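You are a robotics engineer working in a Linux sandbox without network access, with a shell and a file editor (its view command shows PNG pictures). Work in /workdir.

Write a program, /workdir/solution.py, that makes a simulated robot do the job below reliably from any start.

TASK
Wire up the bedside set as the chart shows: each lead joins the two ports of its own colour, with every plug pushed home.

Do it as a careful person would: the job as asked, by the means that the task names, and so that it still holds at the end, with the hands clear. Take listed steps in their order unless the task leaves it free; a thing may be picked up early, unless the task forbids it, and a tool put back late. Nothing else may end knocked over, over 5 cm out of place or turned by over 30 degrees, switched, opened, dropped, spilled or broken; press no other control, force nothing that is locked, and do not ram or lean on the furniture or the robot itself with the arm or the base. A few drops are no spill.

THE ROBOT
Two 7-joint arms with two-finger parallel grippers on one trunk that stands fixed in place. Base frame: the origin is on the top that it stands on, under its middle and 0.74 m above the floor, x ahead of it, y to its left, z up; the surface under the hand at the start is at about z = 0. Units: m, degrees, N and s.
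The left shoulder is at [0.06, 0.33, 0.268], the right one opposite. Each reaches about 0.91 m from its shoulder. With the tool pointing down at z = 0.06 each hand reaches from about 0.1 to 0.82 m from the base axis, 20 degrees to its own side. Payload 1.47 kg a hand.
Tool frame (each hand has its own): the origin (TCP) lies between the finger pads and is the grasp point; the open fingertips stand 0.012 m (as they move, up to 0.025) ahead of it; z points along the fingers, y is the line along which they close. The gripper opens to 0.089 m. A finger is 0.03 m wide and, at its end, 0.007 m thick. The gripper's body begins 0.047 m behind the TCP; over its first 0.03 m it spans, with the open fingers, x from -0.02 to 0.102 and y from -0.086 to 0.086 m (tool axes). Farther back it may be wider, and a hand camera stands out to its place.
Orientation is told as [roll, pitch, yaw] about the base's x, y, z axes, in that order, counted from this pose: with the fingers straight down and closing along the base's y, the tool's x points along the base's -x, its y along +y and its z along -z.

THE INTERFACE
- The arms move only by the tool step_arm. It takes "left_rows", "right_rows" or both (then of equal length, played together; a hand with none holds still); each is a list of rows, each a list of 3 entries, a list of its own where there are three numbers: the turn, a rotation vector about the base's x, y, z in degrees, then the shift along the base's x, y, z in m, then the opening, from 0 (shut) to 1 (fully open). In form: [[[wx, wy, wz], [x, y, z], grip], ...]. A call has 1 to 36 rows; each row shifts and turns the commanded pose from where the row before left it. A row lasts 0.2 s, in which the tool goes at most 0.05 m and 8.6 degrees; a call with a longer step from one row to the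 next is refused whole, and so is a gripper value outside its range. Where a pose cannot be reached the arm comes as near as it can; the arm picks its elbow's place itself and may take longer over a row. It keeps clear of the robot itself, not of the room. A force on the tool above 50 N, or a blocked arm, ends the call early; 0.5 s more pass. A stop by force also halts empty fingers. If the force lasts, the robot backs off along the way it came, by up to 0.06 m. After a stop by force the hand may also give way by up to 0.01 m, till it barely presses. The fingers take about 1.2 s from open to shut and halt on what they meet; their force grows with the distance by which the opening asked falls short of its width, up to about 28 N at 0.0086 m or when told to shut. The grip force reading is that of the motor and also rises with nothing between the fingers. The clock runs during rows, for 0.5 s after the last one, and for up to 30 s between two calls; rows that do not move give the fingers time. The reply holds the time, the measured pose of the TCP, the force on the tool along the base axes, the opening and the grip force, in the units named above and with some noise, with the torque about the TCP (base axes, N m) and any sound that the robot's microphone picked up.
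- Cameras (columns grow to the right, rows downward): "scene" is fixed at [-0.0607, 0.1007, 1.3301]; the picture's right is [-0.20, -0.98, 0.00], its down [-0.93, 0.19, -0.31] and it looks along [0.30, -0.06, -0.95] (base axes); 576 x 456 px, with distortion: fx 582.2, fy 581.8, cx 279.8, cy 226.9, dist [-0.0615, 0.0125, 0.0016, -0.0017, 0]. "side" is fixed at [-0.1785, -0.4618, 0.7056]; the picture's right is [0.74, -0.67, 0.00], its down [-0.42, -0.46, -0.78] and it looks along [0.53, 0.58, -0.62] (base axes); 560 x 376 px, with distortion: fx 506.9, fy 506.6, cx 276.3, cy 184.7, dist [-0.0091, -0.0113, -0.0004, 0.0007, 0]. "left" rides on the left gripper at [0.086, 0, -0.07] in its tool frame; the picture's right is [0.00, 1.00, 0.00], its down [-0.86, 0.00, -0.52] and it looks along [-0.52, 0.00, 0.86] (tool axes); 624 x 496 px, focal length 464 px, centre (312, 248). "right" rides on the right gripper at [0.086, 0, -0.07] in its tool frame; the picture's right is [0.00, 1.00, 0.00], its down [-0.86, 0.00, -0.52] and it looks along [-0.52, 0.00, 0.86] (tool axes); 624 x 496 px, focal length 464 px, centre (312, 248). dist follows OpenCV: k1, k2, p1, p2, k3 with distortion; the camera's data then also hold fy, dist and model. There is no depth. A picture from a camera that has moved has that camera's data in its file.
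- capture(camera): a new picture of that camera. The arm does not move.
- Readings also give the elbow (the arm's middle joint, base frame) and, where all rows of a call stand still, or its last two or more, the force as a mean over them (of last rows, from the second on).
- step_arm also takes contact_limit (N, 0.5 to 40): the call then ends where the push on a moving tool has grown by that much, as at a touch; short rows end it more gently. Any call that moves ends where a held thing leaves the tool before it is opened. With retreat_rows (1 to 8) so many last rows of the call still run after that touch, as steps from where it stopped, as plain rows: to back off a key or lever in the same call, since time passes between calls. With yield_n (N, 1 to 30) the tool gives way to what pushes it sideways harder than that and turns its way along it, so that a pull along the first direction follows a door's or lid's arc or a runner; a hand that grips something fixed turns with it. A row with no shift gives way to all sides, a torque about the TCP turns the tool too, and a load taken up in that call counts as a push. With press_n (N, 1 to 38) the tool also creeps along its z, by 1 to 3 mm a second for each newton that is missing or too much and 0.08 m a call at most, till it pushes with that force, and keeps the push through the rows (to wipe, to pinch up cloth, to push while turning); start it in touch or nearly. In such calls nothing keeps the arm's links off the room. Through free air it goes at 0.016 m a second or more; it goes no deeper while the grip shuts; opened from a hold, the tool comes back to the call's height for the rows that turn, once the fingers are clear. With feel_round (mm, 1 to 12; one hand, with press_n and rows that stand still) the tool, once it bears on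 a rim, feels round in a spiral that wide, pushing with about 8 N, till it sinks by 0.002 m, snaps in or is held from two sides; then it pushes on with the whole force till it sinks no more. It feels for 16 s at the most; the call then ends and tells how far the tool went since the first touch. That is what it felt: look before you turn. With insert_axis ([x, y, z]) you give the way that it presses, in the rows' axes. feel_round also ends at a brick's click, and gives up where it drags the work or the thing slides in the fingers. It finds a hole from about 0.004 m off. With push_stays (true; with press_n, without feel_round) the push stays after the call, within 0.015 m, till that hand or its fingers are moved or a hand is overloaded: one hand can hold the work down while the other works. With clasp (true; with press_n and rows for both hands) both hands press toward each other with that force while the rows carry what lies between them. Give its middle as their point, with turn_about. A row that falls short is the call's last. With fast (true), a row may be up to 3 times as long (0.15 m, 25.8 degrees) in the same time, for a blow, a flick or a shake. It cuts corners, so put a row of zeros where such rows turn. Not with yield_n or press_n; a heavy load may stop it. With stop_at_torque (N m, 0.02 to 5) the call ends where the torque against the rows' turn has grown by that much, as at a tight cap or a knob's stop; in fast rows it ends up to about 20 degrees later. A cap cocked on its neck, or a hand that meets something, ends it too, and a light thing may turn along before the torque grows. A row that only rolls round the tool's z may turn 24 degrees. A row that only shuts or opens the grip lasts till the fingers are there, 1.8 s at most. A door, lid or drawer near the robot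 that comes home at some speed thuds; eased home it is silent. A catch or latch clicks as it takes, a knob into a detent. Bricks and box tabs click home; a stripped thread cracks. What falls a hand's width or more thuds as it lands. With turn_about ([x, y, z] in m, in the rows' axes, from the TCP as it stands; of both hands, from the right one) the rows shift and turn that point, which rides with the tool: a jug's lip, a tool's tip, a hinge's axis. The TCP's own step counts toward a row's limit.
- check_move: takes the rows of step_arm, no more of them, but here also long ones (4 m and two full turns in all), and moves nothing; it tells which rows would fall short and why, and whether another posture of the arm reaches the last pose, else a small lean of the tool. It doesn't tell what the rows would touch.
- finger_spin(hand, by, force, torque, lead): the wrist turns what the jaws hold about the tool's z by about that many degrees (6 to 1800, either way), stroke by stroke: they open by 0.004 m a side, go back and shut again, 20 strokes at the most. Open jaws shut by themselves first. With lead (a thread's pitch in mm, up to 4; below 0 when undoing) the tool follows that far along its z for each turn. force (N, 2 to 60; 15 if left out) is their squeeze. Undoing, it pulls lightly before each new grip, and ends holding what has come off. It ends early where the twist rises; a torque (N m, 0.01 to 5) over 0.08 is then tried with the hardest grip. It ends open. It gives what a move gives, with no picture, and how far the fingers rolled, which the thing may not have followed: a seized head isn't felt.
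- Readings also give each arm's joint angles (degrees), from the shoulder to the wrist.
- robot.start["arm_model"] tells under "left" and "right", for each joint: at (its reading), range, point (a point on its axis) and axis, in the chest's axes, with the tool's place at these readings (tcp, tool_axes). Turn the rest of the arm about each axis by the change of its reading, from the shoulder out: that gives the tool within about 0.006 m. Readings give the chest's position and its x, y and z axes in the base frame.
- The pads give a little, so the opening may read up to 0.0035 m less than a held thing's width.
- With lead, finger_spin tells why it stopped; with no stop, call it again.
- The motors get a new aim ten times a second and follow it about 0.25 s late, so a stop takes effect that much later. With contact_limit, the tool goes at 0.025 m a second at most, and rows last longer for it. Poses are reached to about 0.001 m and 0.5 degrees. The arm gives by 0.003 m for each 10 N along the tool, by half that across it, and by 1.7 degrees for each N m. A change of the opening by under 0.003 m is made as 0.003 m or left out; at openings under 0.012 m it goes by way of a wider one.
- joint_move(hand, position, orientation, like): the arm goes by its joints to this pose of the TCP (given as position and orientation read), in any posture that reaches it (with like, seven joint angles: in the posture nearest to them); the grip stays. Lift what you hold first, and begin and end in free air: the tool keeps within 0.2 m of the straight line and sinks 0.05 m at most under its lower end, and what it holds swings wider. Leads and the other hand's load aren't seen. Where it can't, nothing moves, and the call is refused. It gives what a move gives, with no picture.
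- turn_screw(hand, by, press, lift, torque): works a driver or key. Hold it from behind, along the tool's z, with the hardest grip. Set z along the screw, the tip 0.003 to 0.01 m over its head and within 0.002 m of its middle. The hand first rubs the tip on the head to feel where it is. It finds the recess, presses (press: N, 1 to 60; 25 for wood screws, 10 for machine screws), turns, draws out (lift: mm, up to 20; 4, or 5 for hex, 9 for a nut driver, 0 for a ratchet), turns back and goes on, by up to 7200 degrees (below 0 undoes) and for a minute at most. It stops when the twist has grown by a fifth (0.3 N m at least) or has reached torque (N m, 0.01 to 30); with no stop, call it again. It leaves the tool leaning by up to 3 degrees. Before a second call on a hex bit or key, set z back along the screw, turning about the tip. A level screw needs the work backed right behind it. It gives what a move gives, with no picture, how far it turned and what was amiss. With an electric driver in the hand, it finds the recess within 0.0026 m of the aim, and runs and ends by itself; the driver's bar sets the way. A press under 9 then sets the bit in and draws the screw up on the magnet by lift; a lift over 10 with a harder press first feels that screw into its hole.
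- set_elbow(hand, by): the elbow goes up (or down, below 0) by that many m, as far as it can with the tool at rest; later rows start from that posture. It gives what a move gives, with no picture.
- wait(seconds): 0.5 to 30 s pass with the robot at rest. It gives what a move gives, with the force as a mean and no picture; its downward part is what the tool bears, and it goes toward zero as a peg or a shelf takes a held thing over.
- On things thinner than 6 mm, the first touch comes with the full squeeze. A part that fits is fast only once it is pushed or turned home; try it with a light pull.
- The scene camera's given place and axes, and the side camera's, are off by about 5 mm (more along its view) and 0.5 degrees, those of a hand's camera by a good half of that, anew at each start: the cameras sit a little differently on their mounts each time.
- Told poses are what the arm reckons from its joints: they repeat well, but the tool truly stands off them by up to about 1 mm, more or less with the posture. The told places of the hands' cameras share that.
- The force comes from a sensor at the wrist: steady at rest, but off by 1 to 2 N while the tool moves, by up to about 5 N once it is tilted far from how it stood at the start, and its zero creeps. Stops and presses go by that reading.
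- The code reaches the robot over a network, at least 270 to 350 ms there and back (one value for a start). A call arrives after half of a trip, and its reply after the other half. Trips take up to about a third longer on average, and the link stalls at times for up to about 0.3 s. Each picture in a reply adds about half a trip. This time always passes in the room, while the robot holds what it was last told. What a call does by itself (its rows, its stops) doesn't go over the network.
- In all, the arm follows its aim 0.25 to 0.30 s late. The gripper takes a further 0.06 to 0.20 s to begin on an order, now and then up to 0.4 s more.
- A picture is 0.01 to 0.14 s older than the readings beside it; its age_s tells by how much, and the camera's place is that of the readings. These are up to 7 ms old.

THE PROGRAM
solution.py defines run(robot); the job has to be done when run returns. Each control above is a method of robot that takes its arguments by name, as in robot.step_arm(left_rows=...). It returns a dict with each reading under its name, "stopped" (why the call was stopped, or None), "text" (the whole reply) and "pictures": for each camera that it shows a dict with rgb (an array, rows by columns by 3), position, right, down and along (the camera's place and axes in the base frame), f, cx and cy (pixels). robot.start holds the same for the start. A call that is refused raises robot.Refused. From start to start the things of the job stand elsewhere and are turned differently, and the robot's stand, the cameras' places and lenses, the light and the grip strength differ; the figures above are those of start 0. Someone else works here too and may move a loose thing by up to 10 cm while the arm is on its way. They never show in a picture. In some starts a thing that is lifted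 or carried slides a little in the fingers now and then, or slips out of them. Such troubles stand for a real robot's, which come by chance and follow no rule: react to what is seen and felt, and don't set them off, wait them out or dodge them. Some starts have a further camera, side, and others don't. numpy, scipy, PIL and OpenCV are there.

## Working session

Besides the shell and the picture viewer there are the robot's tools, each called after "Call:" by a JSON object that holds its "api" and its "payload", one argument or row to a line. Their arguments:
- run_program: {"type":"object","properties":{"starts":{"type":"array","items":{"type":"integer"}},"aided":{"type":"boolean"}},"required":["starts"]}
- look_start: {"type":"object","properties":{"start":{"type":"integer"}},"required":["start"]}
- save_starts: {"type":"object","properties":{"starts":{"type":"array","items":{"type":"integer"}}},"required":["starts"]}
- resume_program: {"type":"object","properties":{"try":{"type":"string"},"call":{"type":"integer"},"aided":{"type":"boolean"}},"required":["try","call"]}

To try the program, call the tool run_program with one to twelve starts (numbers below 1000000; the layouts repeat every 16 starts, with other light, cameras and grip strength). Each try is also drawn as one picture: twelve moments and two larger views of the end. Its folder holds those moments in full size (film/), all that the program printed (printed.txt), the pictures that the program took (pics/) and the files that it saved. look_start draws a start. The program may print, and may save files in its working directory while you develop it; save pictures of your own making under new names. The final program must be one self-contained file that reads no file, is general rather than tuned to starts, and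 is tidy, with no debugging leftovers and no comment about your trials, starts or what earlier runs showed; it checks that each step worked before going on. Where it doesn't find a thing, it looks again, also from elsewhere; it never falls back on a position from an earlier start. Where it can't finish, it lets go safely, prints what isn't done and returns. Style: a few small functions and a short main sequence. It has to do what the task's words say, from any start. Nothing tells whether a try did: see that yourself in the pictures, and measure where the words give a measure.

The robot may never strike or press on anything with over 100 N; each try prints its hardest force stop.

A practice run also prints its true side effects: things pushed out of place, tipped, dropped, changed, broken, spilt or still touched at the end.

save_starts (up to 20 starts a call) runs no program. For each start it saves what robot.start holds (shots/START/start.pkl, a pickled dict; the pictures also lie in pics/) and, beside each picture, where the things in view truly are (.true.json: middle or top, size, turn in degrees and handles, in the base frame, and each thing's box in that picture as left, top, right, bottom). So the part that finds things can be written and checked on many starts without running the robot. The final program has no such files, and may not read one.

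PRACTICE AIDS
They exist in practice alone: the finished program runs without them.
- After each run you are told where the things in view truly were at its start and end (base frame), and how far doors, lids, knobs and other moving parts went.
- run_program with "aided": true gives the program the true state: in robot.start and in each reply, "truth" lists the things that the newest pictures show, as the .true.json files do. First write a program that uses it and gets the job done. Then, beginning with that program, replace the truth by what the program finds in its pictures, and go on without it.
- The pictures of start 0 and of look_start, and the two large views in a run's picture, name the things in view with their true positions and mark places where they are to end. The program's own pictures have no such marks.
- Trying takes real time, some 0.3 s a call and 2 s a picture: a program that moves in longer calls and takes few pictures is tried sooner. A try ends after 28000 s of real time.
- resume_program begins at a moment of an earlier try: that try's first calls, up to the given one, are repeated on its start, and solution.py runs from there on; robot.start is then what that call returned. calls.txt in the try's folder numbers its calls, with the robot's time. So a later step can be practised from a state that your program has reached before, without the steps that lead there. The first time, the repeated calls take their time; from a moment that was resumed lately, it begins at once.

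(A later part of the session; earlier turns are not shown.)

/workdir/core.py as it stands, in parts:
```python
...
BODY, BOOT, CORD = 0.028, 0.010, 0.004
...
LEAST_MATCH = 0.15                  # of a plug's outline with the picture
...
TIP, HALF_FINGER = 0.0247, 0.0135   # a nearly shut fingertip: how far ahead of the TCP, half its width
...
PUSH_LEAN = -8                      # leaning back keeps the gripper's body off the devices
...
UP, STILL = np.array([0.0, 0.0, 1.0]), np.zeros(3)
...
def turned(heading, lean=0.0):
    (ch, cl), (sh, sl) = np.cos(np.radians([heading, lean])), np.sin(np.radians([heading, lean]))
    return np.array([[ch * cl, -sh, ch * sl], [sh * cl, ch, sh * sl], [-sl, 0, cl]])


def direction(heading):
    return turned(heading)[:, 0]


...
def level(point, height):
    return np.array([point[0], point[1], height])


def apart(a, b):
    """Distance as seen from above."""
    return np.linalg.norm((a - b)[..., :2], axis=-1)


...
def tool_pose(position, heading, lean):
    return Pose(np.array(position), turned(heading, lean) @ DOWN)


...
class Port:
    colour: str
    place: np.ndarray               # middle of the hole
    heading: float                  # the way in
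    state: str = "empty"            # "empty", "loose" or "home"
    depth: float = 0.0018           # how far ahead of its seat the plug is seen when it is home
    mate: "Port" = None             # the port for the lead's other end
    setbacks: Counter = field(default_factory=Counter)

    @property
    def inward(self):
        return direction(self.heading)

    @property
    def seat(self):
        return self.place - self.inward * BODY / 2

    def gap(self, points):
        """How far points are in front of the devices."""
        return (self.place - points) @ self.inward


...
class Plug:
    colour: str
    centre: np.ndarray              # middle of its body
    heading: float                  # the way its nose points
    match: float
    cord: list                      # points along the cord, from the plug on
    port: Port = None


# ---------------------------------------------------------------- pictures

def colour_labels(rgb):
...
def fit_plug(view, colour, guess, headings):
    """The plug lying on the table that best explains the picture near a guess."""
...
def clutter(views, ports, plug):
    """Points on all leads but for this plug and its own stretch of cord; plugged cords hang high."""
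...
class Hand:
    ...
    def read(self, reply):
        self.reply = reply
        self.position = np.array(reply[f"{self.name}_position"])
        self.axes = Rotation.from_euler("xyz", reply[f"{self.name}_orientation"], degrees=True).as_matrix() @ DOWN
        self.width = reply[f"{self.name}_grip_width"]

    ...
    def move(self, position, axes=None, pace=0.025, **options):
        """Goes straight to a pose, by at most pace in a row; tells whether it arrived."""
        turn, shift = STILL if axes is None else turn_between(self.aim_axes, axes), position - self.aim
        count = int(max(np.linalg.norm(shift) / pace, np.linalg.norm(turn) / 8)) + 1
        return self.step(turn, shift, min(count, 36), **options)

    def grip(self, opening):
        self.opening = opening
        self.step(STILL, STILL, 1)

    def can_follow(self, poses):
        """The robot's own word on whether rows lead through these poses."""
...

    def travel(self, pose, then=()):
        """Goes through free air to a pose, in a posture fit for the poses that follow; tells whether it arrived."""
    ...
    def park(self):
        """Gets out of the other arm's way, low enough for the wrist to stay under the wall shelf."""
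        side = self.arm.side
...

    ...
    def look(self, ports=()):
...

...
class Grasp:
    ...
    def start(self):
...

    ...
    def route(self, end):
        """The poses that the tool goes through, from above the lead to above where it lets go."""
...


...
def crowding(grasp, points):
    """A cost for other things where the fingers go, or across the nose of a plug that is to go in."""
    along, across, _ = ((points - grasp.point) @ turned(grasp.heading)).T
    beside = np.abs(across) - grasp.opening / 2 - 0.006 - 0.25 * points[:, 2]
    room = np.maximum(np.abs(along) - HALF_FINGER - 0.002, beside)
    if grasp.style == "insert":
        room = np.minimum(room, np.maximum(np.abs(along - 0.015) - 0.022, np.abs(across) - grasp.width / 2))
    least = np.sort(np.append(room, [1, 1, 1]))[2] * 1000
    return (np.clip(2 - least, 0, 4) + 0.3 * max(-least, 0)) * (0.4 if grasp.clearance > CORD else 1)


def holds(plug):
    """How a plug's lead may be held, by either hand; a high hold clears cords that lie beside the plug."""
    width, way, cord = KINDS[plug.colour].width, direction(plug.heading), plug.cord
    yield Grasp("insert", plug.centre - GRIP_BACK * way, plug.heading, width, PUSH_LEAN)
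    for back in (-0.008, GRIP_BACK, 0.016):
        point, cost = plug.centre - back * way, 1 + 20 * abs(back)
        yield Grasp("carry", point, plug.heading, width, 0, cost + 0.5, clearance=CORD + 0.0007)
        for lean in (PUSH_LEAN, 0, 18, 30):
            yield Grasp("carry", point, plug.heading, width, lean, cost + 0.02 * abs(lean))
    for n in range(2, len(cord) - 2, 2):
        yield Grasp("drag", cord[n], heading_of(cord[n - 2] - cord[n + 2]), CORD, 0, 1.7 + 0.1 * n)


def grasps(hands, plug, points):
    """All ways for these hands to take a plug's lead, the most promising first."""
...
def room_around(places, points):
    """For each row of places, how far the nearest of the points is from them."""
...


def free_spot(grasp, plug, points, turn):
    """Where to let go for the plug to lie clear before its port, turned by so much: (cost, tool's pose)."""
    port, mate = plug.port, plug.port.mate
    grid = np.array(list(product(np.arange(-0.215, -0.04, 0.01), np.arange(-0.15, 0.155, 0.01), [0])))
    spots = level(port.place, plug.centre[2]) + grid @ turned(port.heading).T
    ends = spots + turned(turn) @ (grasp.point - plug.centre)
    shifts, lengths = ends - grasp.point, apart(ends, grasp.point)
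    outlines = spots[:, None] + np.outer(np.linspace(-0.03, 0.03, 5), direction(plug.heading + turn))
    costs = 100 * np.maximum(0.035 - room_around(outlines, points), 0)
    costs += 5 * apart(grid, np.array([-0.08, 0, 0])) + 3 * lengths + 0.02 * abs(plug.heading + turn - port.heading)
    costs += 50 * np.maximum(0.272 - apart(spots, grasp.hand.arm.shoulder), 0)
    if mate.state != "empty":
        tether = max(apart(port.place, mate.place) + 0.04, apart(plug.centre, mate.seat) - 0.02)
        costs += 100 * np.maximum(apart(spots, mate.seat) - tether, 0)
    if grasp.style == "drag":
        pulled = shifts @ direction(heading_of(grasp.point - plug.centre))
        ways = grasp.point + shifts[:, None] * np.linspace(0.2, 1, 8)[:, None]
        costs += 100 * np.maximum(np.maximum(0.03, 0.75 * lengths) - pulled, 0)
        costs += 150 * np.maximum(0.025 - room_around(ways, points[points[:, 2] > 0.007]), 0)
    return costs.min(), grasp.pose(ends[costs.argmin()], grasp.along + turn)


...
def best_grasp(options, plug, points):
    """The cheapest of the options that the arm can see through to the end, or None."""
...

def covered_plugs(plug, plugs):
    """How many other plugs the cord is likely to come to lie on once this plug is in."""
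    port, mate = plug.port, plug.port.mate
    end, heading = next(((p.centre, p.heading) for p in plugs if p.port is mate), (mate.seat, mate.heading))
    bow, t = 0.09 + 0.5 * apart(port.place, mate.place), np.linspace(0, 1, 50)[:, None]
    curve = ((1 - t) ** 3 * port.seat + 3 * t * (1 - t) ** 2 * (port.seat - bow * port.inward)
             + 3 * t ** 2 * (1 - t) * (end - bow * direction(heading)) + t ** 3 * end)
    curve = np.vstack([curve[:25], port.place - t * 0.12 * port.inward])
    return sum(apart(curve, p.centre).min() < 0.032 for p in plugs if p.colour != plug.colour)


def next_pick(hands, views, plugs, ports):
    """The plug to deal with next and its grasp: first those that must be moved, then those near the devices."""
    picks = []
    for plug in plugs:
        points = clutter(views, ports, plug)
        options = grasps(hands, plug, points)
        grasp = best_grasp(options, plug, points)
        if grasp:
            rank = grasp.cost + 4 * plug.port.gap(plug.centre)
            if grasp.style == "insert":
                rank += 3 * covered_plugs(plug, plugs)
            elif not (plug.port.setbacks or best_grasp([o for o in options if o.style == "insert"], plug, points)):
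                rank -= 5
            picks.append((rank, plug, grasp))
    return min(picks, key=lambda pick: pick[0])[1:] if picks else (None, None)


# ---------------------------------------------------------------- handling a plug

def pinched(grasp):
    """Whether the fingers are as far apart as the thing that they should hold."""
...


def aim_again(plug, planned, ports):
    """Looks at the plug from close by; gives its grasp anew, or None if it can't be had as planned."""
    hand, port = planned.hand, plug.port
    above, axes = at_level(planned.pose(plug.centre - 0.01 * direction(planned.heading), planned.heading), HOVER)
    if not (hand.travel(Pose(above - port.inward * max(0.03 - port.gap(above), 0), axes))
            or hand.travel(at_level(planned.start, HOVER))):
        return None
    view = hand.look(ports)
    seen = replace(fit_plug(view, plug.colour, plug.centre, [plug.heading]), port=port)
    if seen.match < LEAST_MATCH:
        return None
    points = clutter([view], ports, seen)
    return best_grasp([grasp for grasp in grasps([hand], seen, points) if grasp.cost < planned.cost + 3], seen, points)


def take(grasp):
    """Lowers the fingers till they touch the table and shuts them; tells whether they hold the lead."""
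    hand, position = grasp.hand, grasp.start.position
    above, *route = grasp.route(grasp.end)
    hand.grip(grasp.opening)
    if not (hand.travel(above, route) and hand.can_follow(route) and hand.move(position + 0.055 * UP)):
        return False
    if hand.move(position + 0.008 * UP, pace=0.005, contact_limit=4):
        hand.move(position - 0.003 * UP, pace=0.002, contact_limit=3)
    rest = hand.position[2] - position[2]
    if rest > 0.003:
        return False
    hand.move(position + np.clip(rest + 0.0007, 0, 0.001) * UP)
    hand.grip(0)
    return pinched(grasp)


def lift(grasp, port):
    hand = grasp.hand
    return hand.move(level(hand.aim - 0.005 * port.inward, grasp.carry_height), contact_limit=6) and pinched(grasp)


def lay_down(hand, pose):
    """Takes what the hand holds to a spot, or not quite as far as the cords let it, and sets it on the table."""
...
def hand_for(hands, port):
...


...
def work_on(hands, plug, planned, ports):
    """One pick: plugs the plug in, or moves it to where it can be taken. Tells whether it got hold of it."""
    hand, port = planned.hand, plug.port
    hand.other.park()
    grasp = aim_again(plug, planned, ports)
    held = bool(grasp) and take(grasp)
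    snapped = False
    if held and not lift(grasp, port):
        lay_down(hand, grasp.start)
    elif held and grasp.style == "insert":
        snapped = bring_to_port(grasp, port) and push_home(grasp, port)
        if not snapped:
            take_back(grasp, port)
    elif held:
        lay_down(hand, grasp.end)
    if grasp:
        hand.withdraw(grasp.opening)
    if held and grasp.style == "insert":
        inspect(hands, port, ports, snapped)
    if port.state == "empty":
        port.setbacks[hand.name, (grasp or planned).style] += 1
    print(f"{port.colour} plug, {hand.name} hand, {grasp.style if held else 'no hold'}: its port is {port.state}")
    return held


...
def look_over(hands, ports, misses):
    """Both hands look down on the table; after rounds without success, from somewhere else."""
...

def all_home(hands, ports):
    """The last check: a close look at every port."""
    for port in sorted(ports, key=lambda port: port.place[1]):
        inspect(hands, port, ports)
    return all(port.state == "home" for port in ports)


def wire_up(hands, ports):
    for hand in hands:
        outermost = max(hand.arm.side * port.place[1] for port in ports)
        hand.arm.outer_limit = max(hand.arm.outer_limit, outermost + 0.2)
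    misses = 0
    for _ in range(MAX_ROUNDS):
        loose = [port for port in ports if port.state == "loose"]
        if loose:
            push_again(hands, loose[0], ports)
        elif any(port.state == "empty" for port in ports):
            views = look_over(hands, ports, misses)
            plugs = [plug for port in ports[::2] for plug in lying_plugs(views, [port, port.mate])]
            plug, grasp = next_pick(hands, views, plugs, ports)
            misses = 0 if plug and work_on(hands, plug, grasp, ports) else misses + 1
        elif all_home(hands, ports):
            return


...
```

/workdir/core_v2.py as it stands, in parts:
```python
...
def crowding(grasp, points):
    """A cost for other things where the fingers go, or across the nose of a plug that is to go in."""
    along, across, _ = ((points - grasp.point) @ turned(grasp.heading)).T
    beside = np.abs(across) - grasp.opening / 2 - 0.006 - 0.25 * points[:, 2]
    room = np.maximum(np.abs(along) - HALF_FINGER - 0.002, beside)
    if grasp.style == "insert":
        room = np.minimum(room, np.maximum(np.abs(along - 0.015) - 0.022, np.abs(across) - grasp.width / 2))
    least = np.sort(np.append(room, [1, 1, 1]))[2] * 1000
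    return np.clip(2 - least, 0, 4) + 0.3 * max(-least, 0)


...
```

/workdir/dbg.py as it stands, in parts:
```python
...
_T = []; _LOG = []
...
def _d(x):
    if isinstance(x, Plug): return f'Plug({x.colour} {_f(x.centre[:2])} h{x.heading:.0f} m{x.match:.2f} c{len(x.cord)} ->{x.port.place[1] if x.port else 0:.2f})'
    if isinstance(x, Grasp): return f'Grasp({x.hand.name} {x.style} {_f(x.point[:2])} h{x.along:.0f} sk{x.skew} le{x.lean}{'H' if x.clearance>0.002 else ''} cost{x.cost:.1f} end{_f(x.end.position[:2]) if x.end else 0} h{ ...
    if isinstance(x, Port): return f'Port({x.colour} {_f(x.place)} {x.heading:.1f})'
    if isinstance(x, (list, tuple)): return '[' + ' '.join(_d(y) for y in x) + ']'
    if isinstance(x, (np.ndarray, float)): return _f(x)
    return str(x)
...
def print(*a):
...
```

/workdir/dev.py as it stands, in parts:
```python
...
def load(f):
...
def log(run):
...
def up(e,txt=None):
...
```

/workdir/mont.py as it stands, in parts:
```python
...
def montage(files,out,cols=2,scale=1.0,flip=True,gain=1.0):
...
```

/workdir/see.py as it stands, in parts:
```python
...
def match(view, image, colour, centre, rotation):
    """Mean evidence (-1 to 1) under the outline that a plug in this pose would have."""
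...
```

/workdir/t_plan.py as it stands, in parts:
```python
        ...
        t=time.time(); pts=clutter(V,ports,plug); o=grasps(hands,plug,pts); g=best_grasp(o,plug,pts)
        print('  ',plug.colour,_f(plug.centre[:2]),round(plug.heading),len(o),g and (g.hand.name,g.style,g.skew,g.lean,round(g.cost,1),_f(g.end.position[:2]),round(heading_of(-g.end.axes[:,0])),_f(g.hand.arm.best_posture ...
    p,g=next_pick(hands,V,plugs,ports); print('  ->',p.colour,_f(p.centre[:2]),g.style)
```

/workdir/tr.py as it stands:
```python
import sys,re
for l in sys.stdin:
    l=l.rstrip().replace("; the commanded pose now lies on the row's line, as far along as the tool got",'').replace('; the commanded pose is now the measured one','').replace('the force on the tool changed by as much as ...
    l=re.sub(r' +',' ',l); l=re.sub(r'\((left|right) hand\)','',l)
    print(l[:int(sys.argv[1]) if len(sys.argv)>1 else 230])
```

View /workdir/v/a.png

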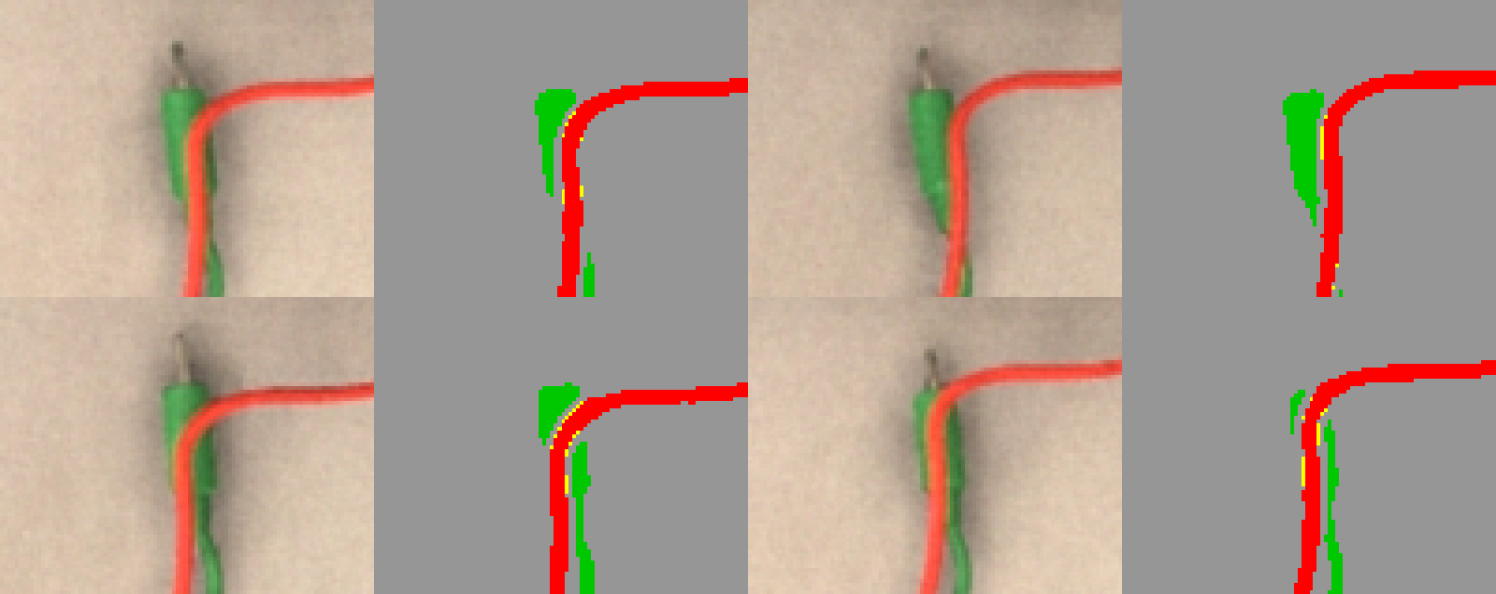

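```bash
cd /workdir && python3 - <<'E'
s=open('core.py').read()
def rep(a,b):
    global s
    assert s.count(a)==1,(s.count(a),a)
    s=s.replace(a,b)
rep('''    port: Port = None

''','''    port: Port = None
    covers: int = 0                 # how many other plugs its cord would come to lie on, once it is in
    cords_to_come: np.ndarray = None  # points where the other leads' cords will then hang

''')
rep('''    beside = np.abs(across) - grasp.opening / 2 - 0.006 - 0.25 * points[:, 2]
    room = np.maximum(np.abs(along) - HALF_FINGER - 0.002, beside)
''','''    beside = np.abs(across) - grasp.opening / 2 - 0.006 - 0.25 * points[:, 2]
    if grasp.clearance > CORD:
        beside = np.where(points[:, 2] > CORD, beside, np.abs(across) - grasp.width / 2 - CORD)
    room = np.maximum(np.abs(along) - HALF_FINGER - 0.002, beside)
''')
rep('''    return (np.clip(2 - least, 0, 4) + 0.3 * max(-least, 0)) * (0.4 if grasp.clearance > CORD else 1)
''','''    return np.clip(2 - least, 0, 4) + 0.3 * max(-least, 0)
''')
rep('''plug.heading, width, PUSH_LEAN)
    for back''','''plug.heading, width, PUSH_LEAN, 3 * plug.covers)
    for back''')
rep('''width, 0, cost + 0.5, clearance''','''width, 0, cost + 1, clearance''')
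rep('''    costs += 5 * apart(grid''','''    costs += 100 * np.maximum(0.03 - room_around(outlines, plug.cords_to_come), 0)
    costs += 5 * apart(grid''')
rep('''max(apart(port.place, mate.place) + 0.04, apart''','''max(port.span + 0.08, apart''')
rep('''    def gap(self, points):''','''    @property
    def span(self):
        return apart(self.place, self.mate.place)

    def gap(self, points):''')
a=s.index('def covered_plugs('); b=s.index('# ---------------------------------------------------------------- handling a plug')
s=s[:a]+'''def cord_to_come(plug, plugs):
    """Points on the nearer half of the bow that a plug's cord is likely to make once the plug is in."""
    port, mate = plug.port, plug.port.mate
    end, heading = next(((p.centre, p.heading) for p in plugs if p.port is mate), (mate.seat, mate.heading))
    bow, t = 0.09 + 0.5 * port.span, np.linspace(0, 1, 50)[:, None]
    curve = ((1 - t) ** 3 * port.seat + 3 * t * (1 - t) ** 2 * (port.seat - bow * port.inward)
             + 3 * t ** 2 * (1 - t) * (end - bow * direction(heading)) + t ** 3 * end)
    return np.vstack([curve[:25], port.place - t * 0.1 * port.inward])


def foresee_cords(plugs):
    cords = {plug: cord_to_come(plug, plugs) for plug in plugs}
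    for plug in plugs:
        others = [other for other in plugs if other.colour != plug.colour]
        plug.covers = sum(apart(cords[plug], other.centre).min() < 0.03 for other in others)
        plug.cords_to_come = np.vstack([np.empty((0, 3))] + [cords[other] for other in others])


def next_pick(hands, views, plugs, ports):
    """The plug to deal with next and its grasp: first those out of reach for plugging in, then the inner leads."""
    foresee_cords(plugs)
    picks = []
    for plug in plugs:
        points = clutter(views, ports, plug)
        options = grasps(hands, plug, points)
        grasp = best_grasp(options, plug, points)
        if grasp:
            pluggable = best_grasp([option for option in options if option.style == "insert"], plug, points)
            urgent = not pluggable and not plug.port.setbacks
            picks.append((grasp.cost + 4 * plug.port.gap(plug.centre) + 8 * plug.port.span - 5 * urgent, plug, grasp))
    return min(picks, key=lambda pick: pick[0])[1:] if picks else (None, None)


'''+s[b:]
rep('''    seen = replace(fit_plug(view, plug.colour, plug.centre, [plug.heading]), port=port)
    if seen.match < LEAST_MATCH:
        return None
''','''    fit = fit_plug(view, plug.colour, plug.centre, [plug.heading])
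    if fit.match < LEAST_MATCH:
        return None
    seen = replace(plug, centre=fit.centre, heading=fit.heading, cord=fit.cord)
''')
a=s.index('def take(grasp):'); b=s.index('def lift(')
s=s[:a]+'''def feel_down(hand, position):
    """Lowers the tool to just below a position or till the fingers touch; gives how far above it they rest."""
    if hand.position[2] < position[2] + 0.009 or hand.move(position + 0.008 * UP, pace=0.005, contact_limit=4):
        hand.move(position - 0.003 * UP, pace=0.002, contact_limit=3)
    return hand.position[2] - position[2]


def take(grasp):
    """Sets the fingers down beside the lead, closer if they meet something, and shuts them; tells whether they hold it."""
    hand, position = grasp.hand, grasp.start.position
    above, *route = grasp.route(grasp.end)
    hand.grip(grasp.opening)
    if not (hand.travel(above, route) and hand.can_follow(route) and hand.move(position + 0.055 * UP)):
        return False
    rest = feel_down(hand, position)
    if 0.002 < rest < grasp.width - grasp.clearance - 0.003:
        hand.move(hand.aim + 0.0015 * UP)
        hand.grip(grasp.width + 0.002)
        rest = feel_down(hand, position)
    if rest > 0.003:
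        return False
    hand.move(position + np.clip(rest + 0.0007, 0, 0.001) * UP)
    hand.grip(0)
    return pinched(grasp)


'''+s[b:]
rep('''    elif held:
        lay_down(hand, grasp.end)
''','''    elif held:
        lay_down(hand, grasp.end)
        port.setbacks[hand.name, "insert"] = port.setbacks[hand.other.name, "insert"] = 0
''')
rep('''def all_home(hands, ports):''','''def look_closer(hands, ports, misses):
    """A low view of the table before an empty port, from another place after each round without success."""
    empty = [port for port in ports if port.state == "empty"]
    port = empty[misses % len(empty)]
    hand, (back, aside) = hand_for(hands, port), ((0.14, 0.04), (0.09, 0), (0.12, -0.05))[misses // len(empty) % 3]
    hand.other.park()
    hand.travel(tool_pose(level(port.place + turned(port.heading) @ [-back, aside, 0], 0.19), port.heading, 18))
    return hand.look(ports)


def all_home(hands, ports):''')
rep('''            views = look_over(hands, ports, misses)
''','''            views = look_over(hands, ports, misses)
            if misses:
                views.append(look_closer(hands, ports, misses))
''')
open('core.py','w').write(s)
s=open('dbg.py').read()
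rep("c{len(x.cord)} ","c{len(x.cord)} v{x.covers} ")
open('dbg.py','w').write(s)
s=open('t_plan.py').read()
rep("    for plug in plugs:\n        t=","    foresee_cords(plugs)\n    for plug in plugs:\n        t=")
rep("covered_plugs(plug,plugs)","plug.covers")
rep("round(g.cost,1)","float(round(g.cost,1))")
open('t_plan.py','w').write(s)
E
cat > mkres.py <<'E'
# usage: mkres.py run call  -> solution.py that carries on from that call
import sys,re
run,call=sys.argv[1],int(sys.argv[2]); T=open(f'runs/{run}/trace.txt').read()
P=re.findall(r'Port\((\w+) (\[.*?\]) (-?[\d.]+)\)',re.search(r'## find_ports (.*)',T).group(1))
sh=dict(re.findall(r'## shift (\w+) (\[.*\])',T)); home=[]; y=None
for l in T.split('\n'):
    m=re.match(r'(\d+) t=',l)
    if m and int(m.group(1))>call: break
    m=re.match(r'## next_pick \[Plug\(\w+ .*?->(-?[\d.]+)\)',l)
    if m: y=float(m.group(1))
    if 'its port is home' in l: home.append(y)
n=int(run.split('start')[1])%16
import pickle; st=pickle.load(open(f'shots/{n}/start.pkl','rb'))
import numpy as np
def plain(o): return {k:plain(v) for k,v in o.items()} if isinstance(o,dict) else np.asarray(o).tolist()
patch=f'''
_V = View
def find_ports(hands):
    ports=[Port(c,np.array(eval(p)),float(h)) for c,p,h in {P!r}]
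    for a,b in zip(ports[::2],ports[1::2]): a.mate,b.mate=b,a
    for p in ports:
        if any(abs(p.place[1]-y)<0.015 for y in {home!r}): p.state='home'; p.depth=0
    for h in hands: h.camera_shift=np.array(eval({sh!r}[h.name]))
    _T.append('## find_ports '+_d(ports)); _T.extend('## shift %s %s'%kv for kv in {sh!r}.items())
    return ports
_run2=run
def run(robot):
    robot.start.setdefault('arm_model',{plain(st['arm_model'])!r})
    robot.start.setdefault('chest position',[0,0,0.2679])
    robot.start['pictures']={{h:robot.capture(camera=h)['pictures'][h] for h in ('left','right')}}
    _run2(robot)
'''
open('solution.py','w').write(open('core.py').read()+open('dbg.py').read()+patch)
print(home)
E
python3 t_plan.py 023_start75 023_start79 023_start68 023_start71| cut -c1-150; python3 mkres.py 023_start75 325; sed -n 322,327p runs/023_start75/calls.txt
```

```text
023_start75 8 8
   red [0.405,-0.126] 22 178 ('right', 'carry', 0, -8, 1.9, '[0.333,-0.183]', 0, '[31.,-17.,1.,148.,-1.,40.,-170.]') 1 0.2s
   red [0.373,0.108] 9 304 ('left', 'insert', 0, -8, 0.2, '[0.407,0.039]', 0, '[34.,-16.,5.,147.,-7.,44.,-128.]') 0 0.2s
   yellow [0.325,0.178] -1 322 ('left', 'insert', 0, -8, 0.1, '[0.407,0.14]', 0, '[30.,-36.,3.,162.,-3.,47.,-146.]') 0 0.1s
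   yellow [0.34,0.302] -18 378 ('left', 'insert', 8, -8, 0.3, '[0.408,0.26]', 0, '[33.,-50.,-30.,166.,-28.,55.,-163.]') 0 0.1s
   green [0.333,-0.019] -29 288 ('right', 'insert', 0, -8, 0.2, '[0.408,-0.011]', 0, '[48.,-6.,6.,136.,-10.,49.,-91.]') 0 0.2s
   green [0.302,-0.138] -5 392 ('right', 'drag', 0, 0, 4.0, '[0.22,-0.167]', -6, '[5.,-41.,37.,157.,27.,60.,-154.]') 1 0.6s
   blue [0.294,0.073] -5 378 ('left', 'drag', 0, 0, 4.0, '[0.174,0.131]', -10, '[57.,-30.,-0.,156.,0.,54.,-137.]') 1 0.3s
   blue [0.291,0.399] -14 217 ('left', 'carry', 0, 0, 1.3, '[0.34,0.396]', 0, '[-18.,-47.,-0.,166.,0.,61.,149.]') 0 0.2s
  -> blue [0.291,0.399] carry
023_start79 8 8
   red [0.419,-0.375] 18 103 ('right', 'insert', -16, -8, 0.5, '[0.408,-0.281]', 0, '[-41.,-27.,33.,153.,23.,45.,152.]') 0 0.1s
   red [0.407,-0.141] 9 190 ('right', 'insert', 0, -8, 0.1, '[0.403,-0.06]', 0, '[28.,-16.,2.,147.,-4.,41.,-156.]') 0 0.2s
   yellow [0.367,0.182] -18 310 ('left', 'insert', 0, -8, 0.1, '[0.403,0.159]', 0, '[57.,-32.,-31.,157.,-24.,46.,-153.]') 0 0.1s
   yellow [0.345,0.059] -2 350 ('left', 'insert', 0, -8, 0.2, '[0.401,0.039]', 0, '[42.,-15.,4.,146.,-7.,43.,-131.]') 0 0.2s
   green [0.38,-0.21] 39 240 ('right', 'insert', -24, -8, 0.8, '[0.407,-0.225]', 0, '[51.,-32.,-31.,157.,-24.,46.,-156.]') 0 0.1s
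   green [0.351,-0.139] -6 342 ('right', 'drag', 0, 0, 2.8, '[0.228,-0.078]', 3, '[48.,-24.,-10.,152.,-5.,52.,-135.]') 0 0.1s
   blue [0.245,-0.029] -16 294 ('right', 'insert', 0, -8, 0.5, '[0.403,-0.011]', 0, '[79.,-19.,-14.,148.,-16.,51.,-88.]') 0 0.1s
   blue [0.339,0.277] -32 378 ('left', 'insert', 0, -8, 0.0, '[0.405,0.294]', 0, '[-21.,-48.,30.,165.,32.,56.,132.]') 0 0.1s
  -> yellow [0.367,0.182] insert
023_start68 8 8
   red [0.341,-0.328] -11 368 ('right', 'carry', 0, 0, 1.3, '[0.335,-0.292]', 0, '[25.,-38.,-24.,160.,-17.,58.,-154.]') 1 0.1s
   red [0.402,-0.101] -19 232 ('right', 'insert', 0, -8, 5.8, '[0.416,-0.061]', 0, '[33.,-10.,5.,141.,-8.,45.,-118.]') 0 1.0s
   yellow [0.387,0.164] -15 272 ('right', 'insert', -8, -8, 1.2, '[0.411,0.166]', 0, '[46.,27.,17.,94.,-18.,61.,-87.]') 0 0.1s
   yellow [0.371,0.032] 2 322 ('left', 'drag', 0, 0, 4.2, '[0.253,0.165]', -93, '[48.,-24.,0.,152.,-0.,52.,137.]') 0 0.1s
   green [0.331,-0.122] -15 266 ('right', 'carry', 0, 0, 7.6, '[0.357,-0.181]', 0, '[36.,-19.,-0.,148.,-0.,51.,-129.]') 1 0.1s
   green [0.319,-0.251] 2 364 ('right', 'insert', 0, -8, 0.1, '[0.403,-0.227]', 0, '[36.,-49.,-18.,168.,-21.,54.,-147.]') 0 0.1s
   blue [0.381,0.009] -5 304 ('left', 'insert', 0, -8, 6.2, '[0.415,-0.009]', 0, '[44.,-3.,4.,134.,-8.,43.,-132.]') 0 1.0s
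   blue [0.398,0.328] -17 166 ('left', 'insert', 0, -8, 0.0, '[0.405,0.3]', 0, '[-35.,-34.,34.,156.,29.,48.,140.]') 0 0.1s
  -> green [0.319,-0.251] insert
023_start71 8 8
   red [0.316,-0.336] 25 299 ('right', 'insert', 0, -8, -0.0, '[0.354,-0.332]', 0, '[-30.,-55.,25.,169.,29.,60.,127.]') 0 0.1s
   red [0.307,-0.098] 9 310 ('right', 'carry', 0, 0, 2.2, '[0.344,-0.212]', 0, '[43.,-19.,0.,148.,0.,51.,-147.]') 1 0.2s
   yellow [0.318,0.148] -22 314 ('left', 'insert', 0, -8, 0.1, '[0.356,0.111]', 0, '[43.,-35.,-7.,161.,-8.,46.,-160.]') 0 0.1s
   yellow [0.287,0.027] -6 378 ('left', 'drag', 0, 0, 4.4, '[0.183,0.129]', -91, '[29.,-41.,29.,159.,22.,59.,124.]') 0 0.1s
   green [0.298,-0.262] 39 356 ('right', 'insert', 16, -8, 0.5, '[0.355,-0.278]', 0, '[-15.,-57.,25.,169.,31.,64.,112.]') 0 0.1s
   green [0.235,-0.163] 23 336 ('right', 'carry', 0, 0, 1.6, '[0.297,-0.182]', 0, '[44.,-47.,0.,166.,0.,61.,-159.]') 0 0.2s
   blue [0.301,-0.054] 19 358 ('right', 'insert', 0, -8, 0.2, '[0.359,-0.062]', 0, '[48.,-21.,4.,152.,-4.,43.,-144.]') 0 0.2s
   blue [0.199,0.251] 3 322 ('left', 'carry', 0, 18, 2.1, '[0.311,0.227]', 0, '[28.,-49.,-8.,166.,2.,80.,-154.]') 0 0.4s
  -> blue [0.199,0.251] carry
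[0.4, 0.26, -0.01, 0.04, 0.14, -0.18, 0.09]
322 629.3 s step_arm
323 631.8 s step_arm
324 636.2 s step_arm
325 638.3 s step_arm
326 641.1 s joint_move
327 643.7 s joint_move
```

Call:
{"api": "resume_program", "payload": {
  "try": "023_start75",
  "call": 325
}}

```text
start 75: the program ran to its end; ended at 959 s after 160 calls; force stops 0; side effects: none; picture: runs/024_start75/film.png
truly, at the start (base frame, m): blue lead middle [0.187, 0.239, 0.003]; blue plug middle [0.296, 0.401, 0.007], turned -103.0 degrees; blue plug middle [0.299, 0.07, 0.008], turned -96.0 degrees; yellow lead middle [0.264, 0.253, 0.003]; yellow plug middle [0.346, 0.303, 0.007], turned -107.0 degrees; yellow plug middle [0.327, 0.181, 0.007], turned -91.0 degrees; green lead middle [0.251, -0.06, 0.004]; green plug middle [0.337, -0.022, 0.006], turned -113.0 degrees; green plug middle [0.306, -0.136, 0.006], turned -97.0 degrees; red lead middle [0.286, -0.021, 0.002]; red plug middle [0.373, 0.111, 0.006], turned -82.0 degrees; red plug middle [0.406, -0.122, 0.006], turned -68.0 degrees; cordless handset middle [0.503, 0.462, 0.078], turned -90.0 degrees; wiring chart middle [0.624, 0.204, 0.15], turned -97.0 degrees
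truly, at the end (base frame, m): blue lead middle [0.298, 0.236, 0.014]; blue plug middle [0.416, 0.395, 0.036], turned -90.0 degrees; blue plug middle [0.416, 0.09, 0.036], turned -90.0 degrees; yellow lead middle [0.34, 0.201, 0.026]; yellow plug middle [0.416, 0.26, 0.036], turned -90.0 degrees; yellow plug middle [0.416, 0.14, 0.036], turned -90.0 degrees; green lead middle [0.339, -0.067, 0.029]; green plug middle [0.416, -0.01, 0.036], turned -90.0 degrees; green plug middle [0.416, -0.125, 0.036], turned -90.0 degrees; red lead middle [0.342, -0.063, 0.025]; red plug middle [0.414, 0.04, 0.035], turned -91.0 degrees; red plug middle [0.413, -0.181, 0.035], turned -88.0 degrees; cordless handset middle [0.503, 0.462, 0.078], turned -90.0 degrees
green plug, right hand, no hold: its port is empty
green plug, left hand, no hold: its port is empty
green plug, right hand, no hold: its port is empty
green plug, left hand, no hold: its port is empty
green plug, right hand, carry: its port is empty
All eight plugs are home.
```

```bash
cd /workdir && grep -E '^(## (next_pick|aim_again|take|NOTRAVEL|bring|inhand)|>>)|take<|feel_down' runs/024_start75/trace.txt | grep -v 'joint take' | python3 tr.py 150 | cut -c1-170 | head -70; cat > t1.py <<'E'
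from dev import *; from mont import montage
A=log('024_start75')
a=[e for e in A if 'aim_again' in e['tag'] or 'bring' in e['tag']]
l=[e for e in A if 'inspect' in e['tag']]
montage([up(e) for e in [a[0],a[2],a[4],a[5],a[6],l[0]]],'v/a.png',3,1.0,gain=1.3)
E
python3 t1.py
```

```text
## next_pick [None None]
## next_pick [Plug(green [0.3542,-0.1146] h6 m0.41 c2 v0 ->-0.13) Grasp(right insert [0.3473,-0.1153] h6 sk0 le-8 cost8.7 end[0.4044,-0.1255] h-0)]
## aim_again Grasp(right insert [0.3504,-0.1129] h6 sk0 le-8 cost8.8 end[0.4044,-0.1255] h-0)
17 t=665 r step_ take<work_on [0.3469,-0.1128,0.0815] [0.,-7.8,5.8] F[0.1,-0.5,0.1] w0.0212 elb-0.315 j4=156 j7=-143
18 t=668 r step_ feel_down<take [0.3477,-0.113,0.0351] [0.,-7.9,5.8] F[0.3,-1.3,1.1] w0.0212 elb-0.297 j4=157 j7=-134
19 t=670 r step_ feel_down<take [0.3475,-0.1138,0.0275] [0.,-7.9,5.8] F[0.3,-1.,1.2] w0.0216 elb-0.295 j4=157 j7=-132 ["row 6 : TOUCH"]
20 t=671 r step_ take<work_on [0.3475,-0.1128,0.0277] [0.,-7.9,5.8] F[0.3,-1.4,1.] w0.0216 elb-0.294 j4=157 j7=-132
## take False
>> green plug, right hand, no hold: its port is empty
## next_pick [Plug(green [0.3463,-0.1125] h177 m0.37 c2 v0 ->-0.13) Grasp(left carry [0.3383,-0.112] h177 sk0 le18 cost10.8 end[0.3685,-0.0655] h-0)]
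## aim_again Grasp(left carry [0.3387,-0.1099] h178 sk0 le18 cost10.8 end[0.3685,-0.0655] h-0)
39 t=713 l step_ take<work_on [0.3308,-0.109,0.0831] [0.,18.1,178.5] F[-0.5,-0.5,0.2] w0.0216 elb0.258 j4=122 j7=103
40 t=716 l step_ feel_down<take [0.3316,-0.109,0.0366] [0.,18.2,178.5] F[-0.7,-0.5,0.2] w0.0212 elb0.243 j4=121 j7=109
41 t=718 l step_ feel_down<take [0.3312,-0.1099,0.0287] [0.,18.1,178.5] F[-0.6,0.1,1.3] w0.0216 elb0.239 j4=121 j7=110 ["row 6 : TOUCH"]
42 t=720 l step_ take<work_on [0.3319,-0.1091,0.0297] [0.1,18.2,178.5] F[-1.,-0.5,0.3] w0.0216 elb0.240 j4=121 j7=110
## take False
>> green plug, left hand, no hold: its port is empty
## next_pick [Plug(green [0.3613,-0.1132] h5 m0.31 c28 v0 ->-0.13) Grasp(right drag [0.2914,-0.0291] h-126 sk0 le0 cost5.2 end[0.297,0.0114] h-128)]
## aim_again Grasp(right drag [0.2895,-0.0178] h-154 sk-24 le0 cost8.7 end[0.2986,0.0282] h-161)
60 t=757 r step_ take<work_on [0.2892,-0.0183,0.0809] [0.,0.1,-177.7] F[-0.1,-0.8,0.2] w0.0255 elb-0.290 j4=145 j7=51
61 t=760 r step_ feel_down<take [0.29,-0.0177,0.0338] [0.,0.1,-177.7] F[0.2,-0.9,0.4] w0.0255 elb-0.261 j4=146 j7=53
62 t=762 r step_ feel_down<take [0.2905,-0.0173,0.0289] [0.,0.1,-177.7] F[0.5,-0.8,1.6] w0.0255 elb-0.257 j4=146 j7=53 ["row 5 : TOUCH"]
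## take False
>> green plug, right hand, no hold: its port is empty
## next_pick [Plug(green [0.3597,-0.1143] h6 m0.38 c28 v0 ->-0.13) Grasp(left drag [0.2942,-0.0202] h-134 sk-8 le0 cost6.5 end[0.2979,0.0186] h-134)]
## aim_again Grasp(left insert [0.3505,-0.1137] h9 sk0 le-8 cost8.8 end[0.4044,-0.1255] h-0)
80 t=805 l step_ take<work_on [0.3481,-0.1144,0.0821] [0.,-8.,9.5] F[-0.5,-0.3,0.5] w0.0216 elb0.213 j4=116 j7=-96
81 t=808 l step_ feel_down<take [0.3474,-0.114,0.0355] [-0.1,-8.1,9.5] F[-0.5,-1.,1.6] w0.0221 elb0.195 j4=117 j7=-93
82 t=810 l step_ feel_down<take [0.3472,-0.1143,0.0286] [0.,-8.,9.5] F[-0.6,-0.3,1.] w0.0221 elb0.192 j4=117 j7=-92 ["row 6 : TOUCH"]
83 t=811 l step_ take<work_on [0.3482,-0.1139,0.0284] [-0.1,-8.,9.4] F[-0.4,-0.8,0.6] w0.0221 elb0.192 j4=117 j7=-92
## take False
>> green plug, left hand, no hold: its port is empty
## next_pick [Plug(green [0.3696,-0.1093] h11 m0.40 c28 v0 ->-0.13) Grasp(right carry [0.3775,-0.1077] h11 sk8 le0 cost7.2 end[0.3613,-0.0655] h-0)]
## aim_again Grasp(right carry [0.3775,-0.1072] h12 sk8 le0 cost7.1 end[0.3613,-0.0655] h-0)
101 t=845 r step_ take<work_on [0.3773,-0.1068,0.0805] [-0.1,0.,20.] F[0.3,-0.7,0.5] w0.0253 elb-0.301 j4=145 j7=-165
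102 t=848 r step_ feel_down<take [0.3778,-0.1071,0.0333] [-0.1,0.,20.1] F[0.1,-0.8,0.3] w0.0253 elb-0.278 j4=146 j7=-165
103 t=850 r step_ feel_down<take [0.3781,-0.1071,0.0251] [0.,0.,20.1] F[0.,-1.1,1.1] w0.0253 elb-0.274 j4=146 j7=-165 ["row 6 : TOUCH"]
104 t=851 r step_ take<work_on [0.3769,-0.1069,0.0262] [0.,-0.1,20.1] F[0.2,-0.9,0.4] w0.0253 elb-0.275 j4=146 j7=-165
## take True
>> green plug, right hand, carry: its port is empty
## next_pick [Plug(green [0.3522,-0.0736] h24 m0.59 c28 v0 ->-0.13) Grasp(right insert [0.3458,-0.0765] h24 sk0 le-8 cost0.2 end[0.4044,-0.1255] h-0)]
## aim_again Grasp(right insert [0.3488,-0.075] h21 sk0 le-8 cost0.2 end[0.4044,-0.1255] h-0)
123 t=890 r step_ take<work_on [0.3457,-0.0756,0.0822] [0.,-8.,21.7] F[0.1,-0.7,0.7] w0.0221 elb-0.308 j4=153 j7=-156
124 t=893 r step_ feel_down<take [0.3463,-0.0761,0.0348] [0.,-8.,21.7] F[0.,-0.7,0.6] w0.0221 elb-0.285 j4=153 j7=-148
125 t=895 r step_ feel_down<take [0.3466,-0.0758,0.0271] [0.,-8.,21.7] F[0.,-0.7,0.7] w0.0221 elb-0.281 j4=153 j7=-147 ["row 6 : TOUCH"]
126 t=896 r step_ take<work_on [0.3452,-0.0758,0.028] [0.,-8.1,21.7] F[0.1,-0.8,0.3] w0.0221 elb-0.282 j4=153 j7=-147
## take True
## inhand green -0.0006
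## bring_to_port True
>> green plug, right hand, insert: its port is home
>> All eight plugs are home.
```

View /workdir/v/a.png

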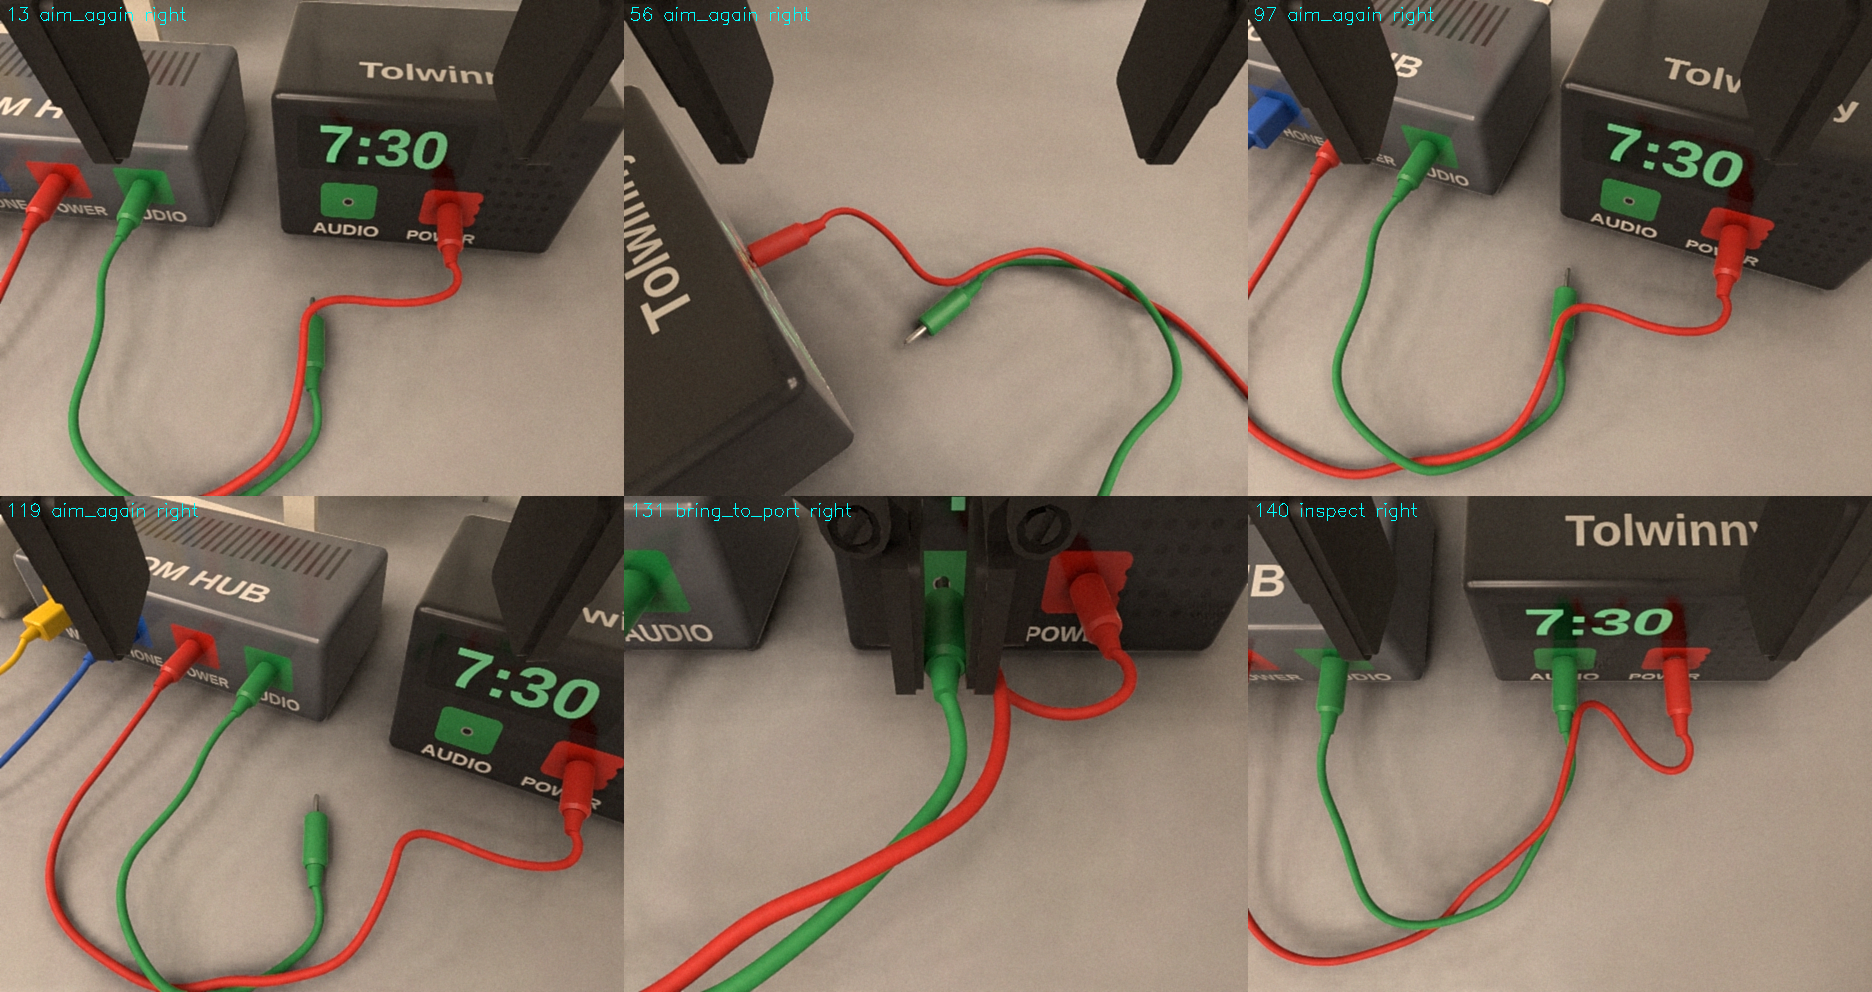

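```bash
cd /workdir && cat core.py dbg.py > solution.py; cp core.py core_v3.py
```

```text
(no output)
```

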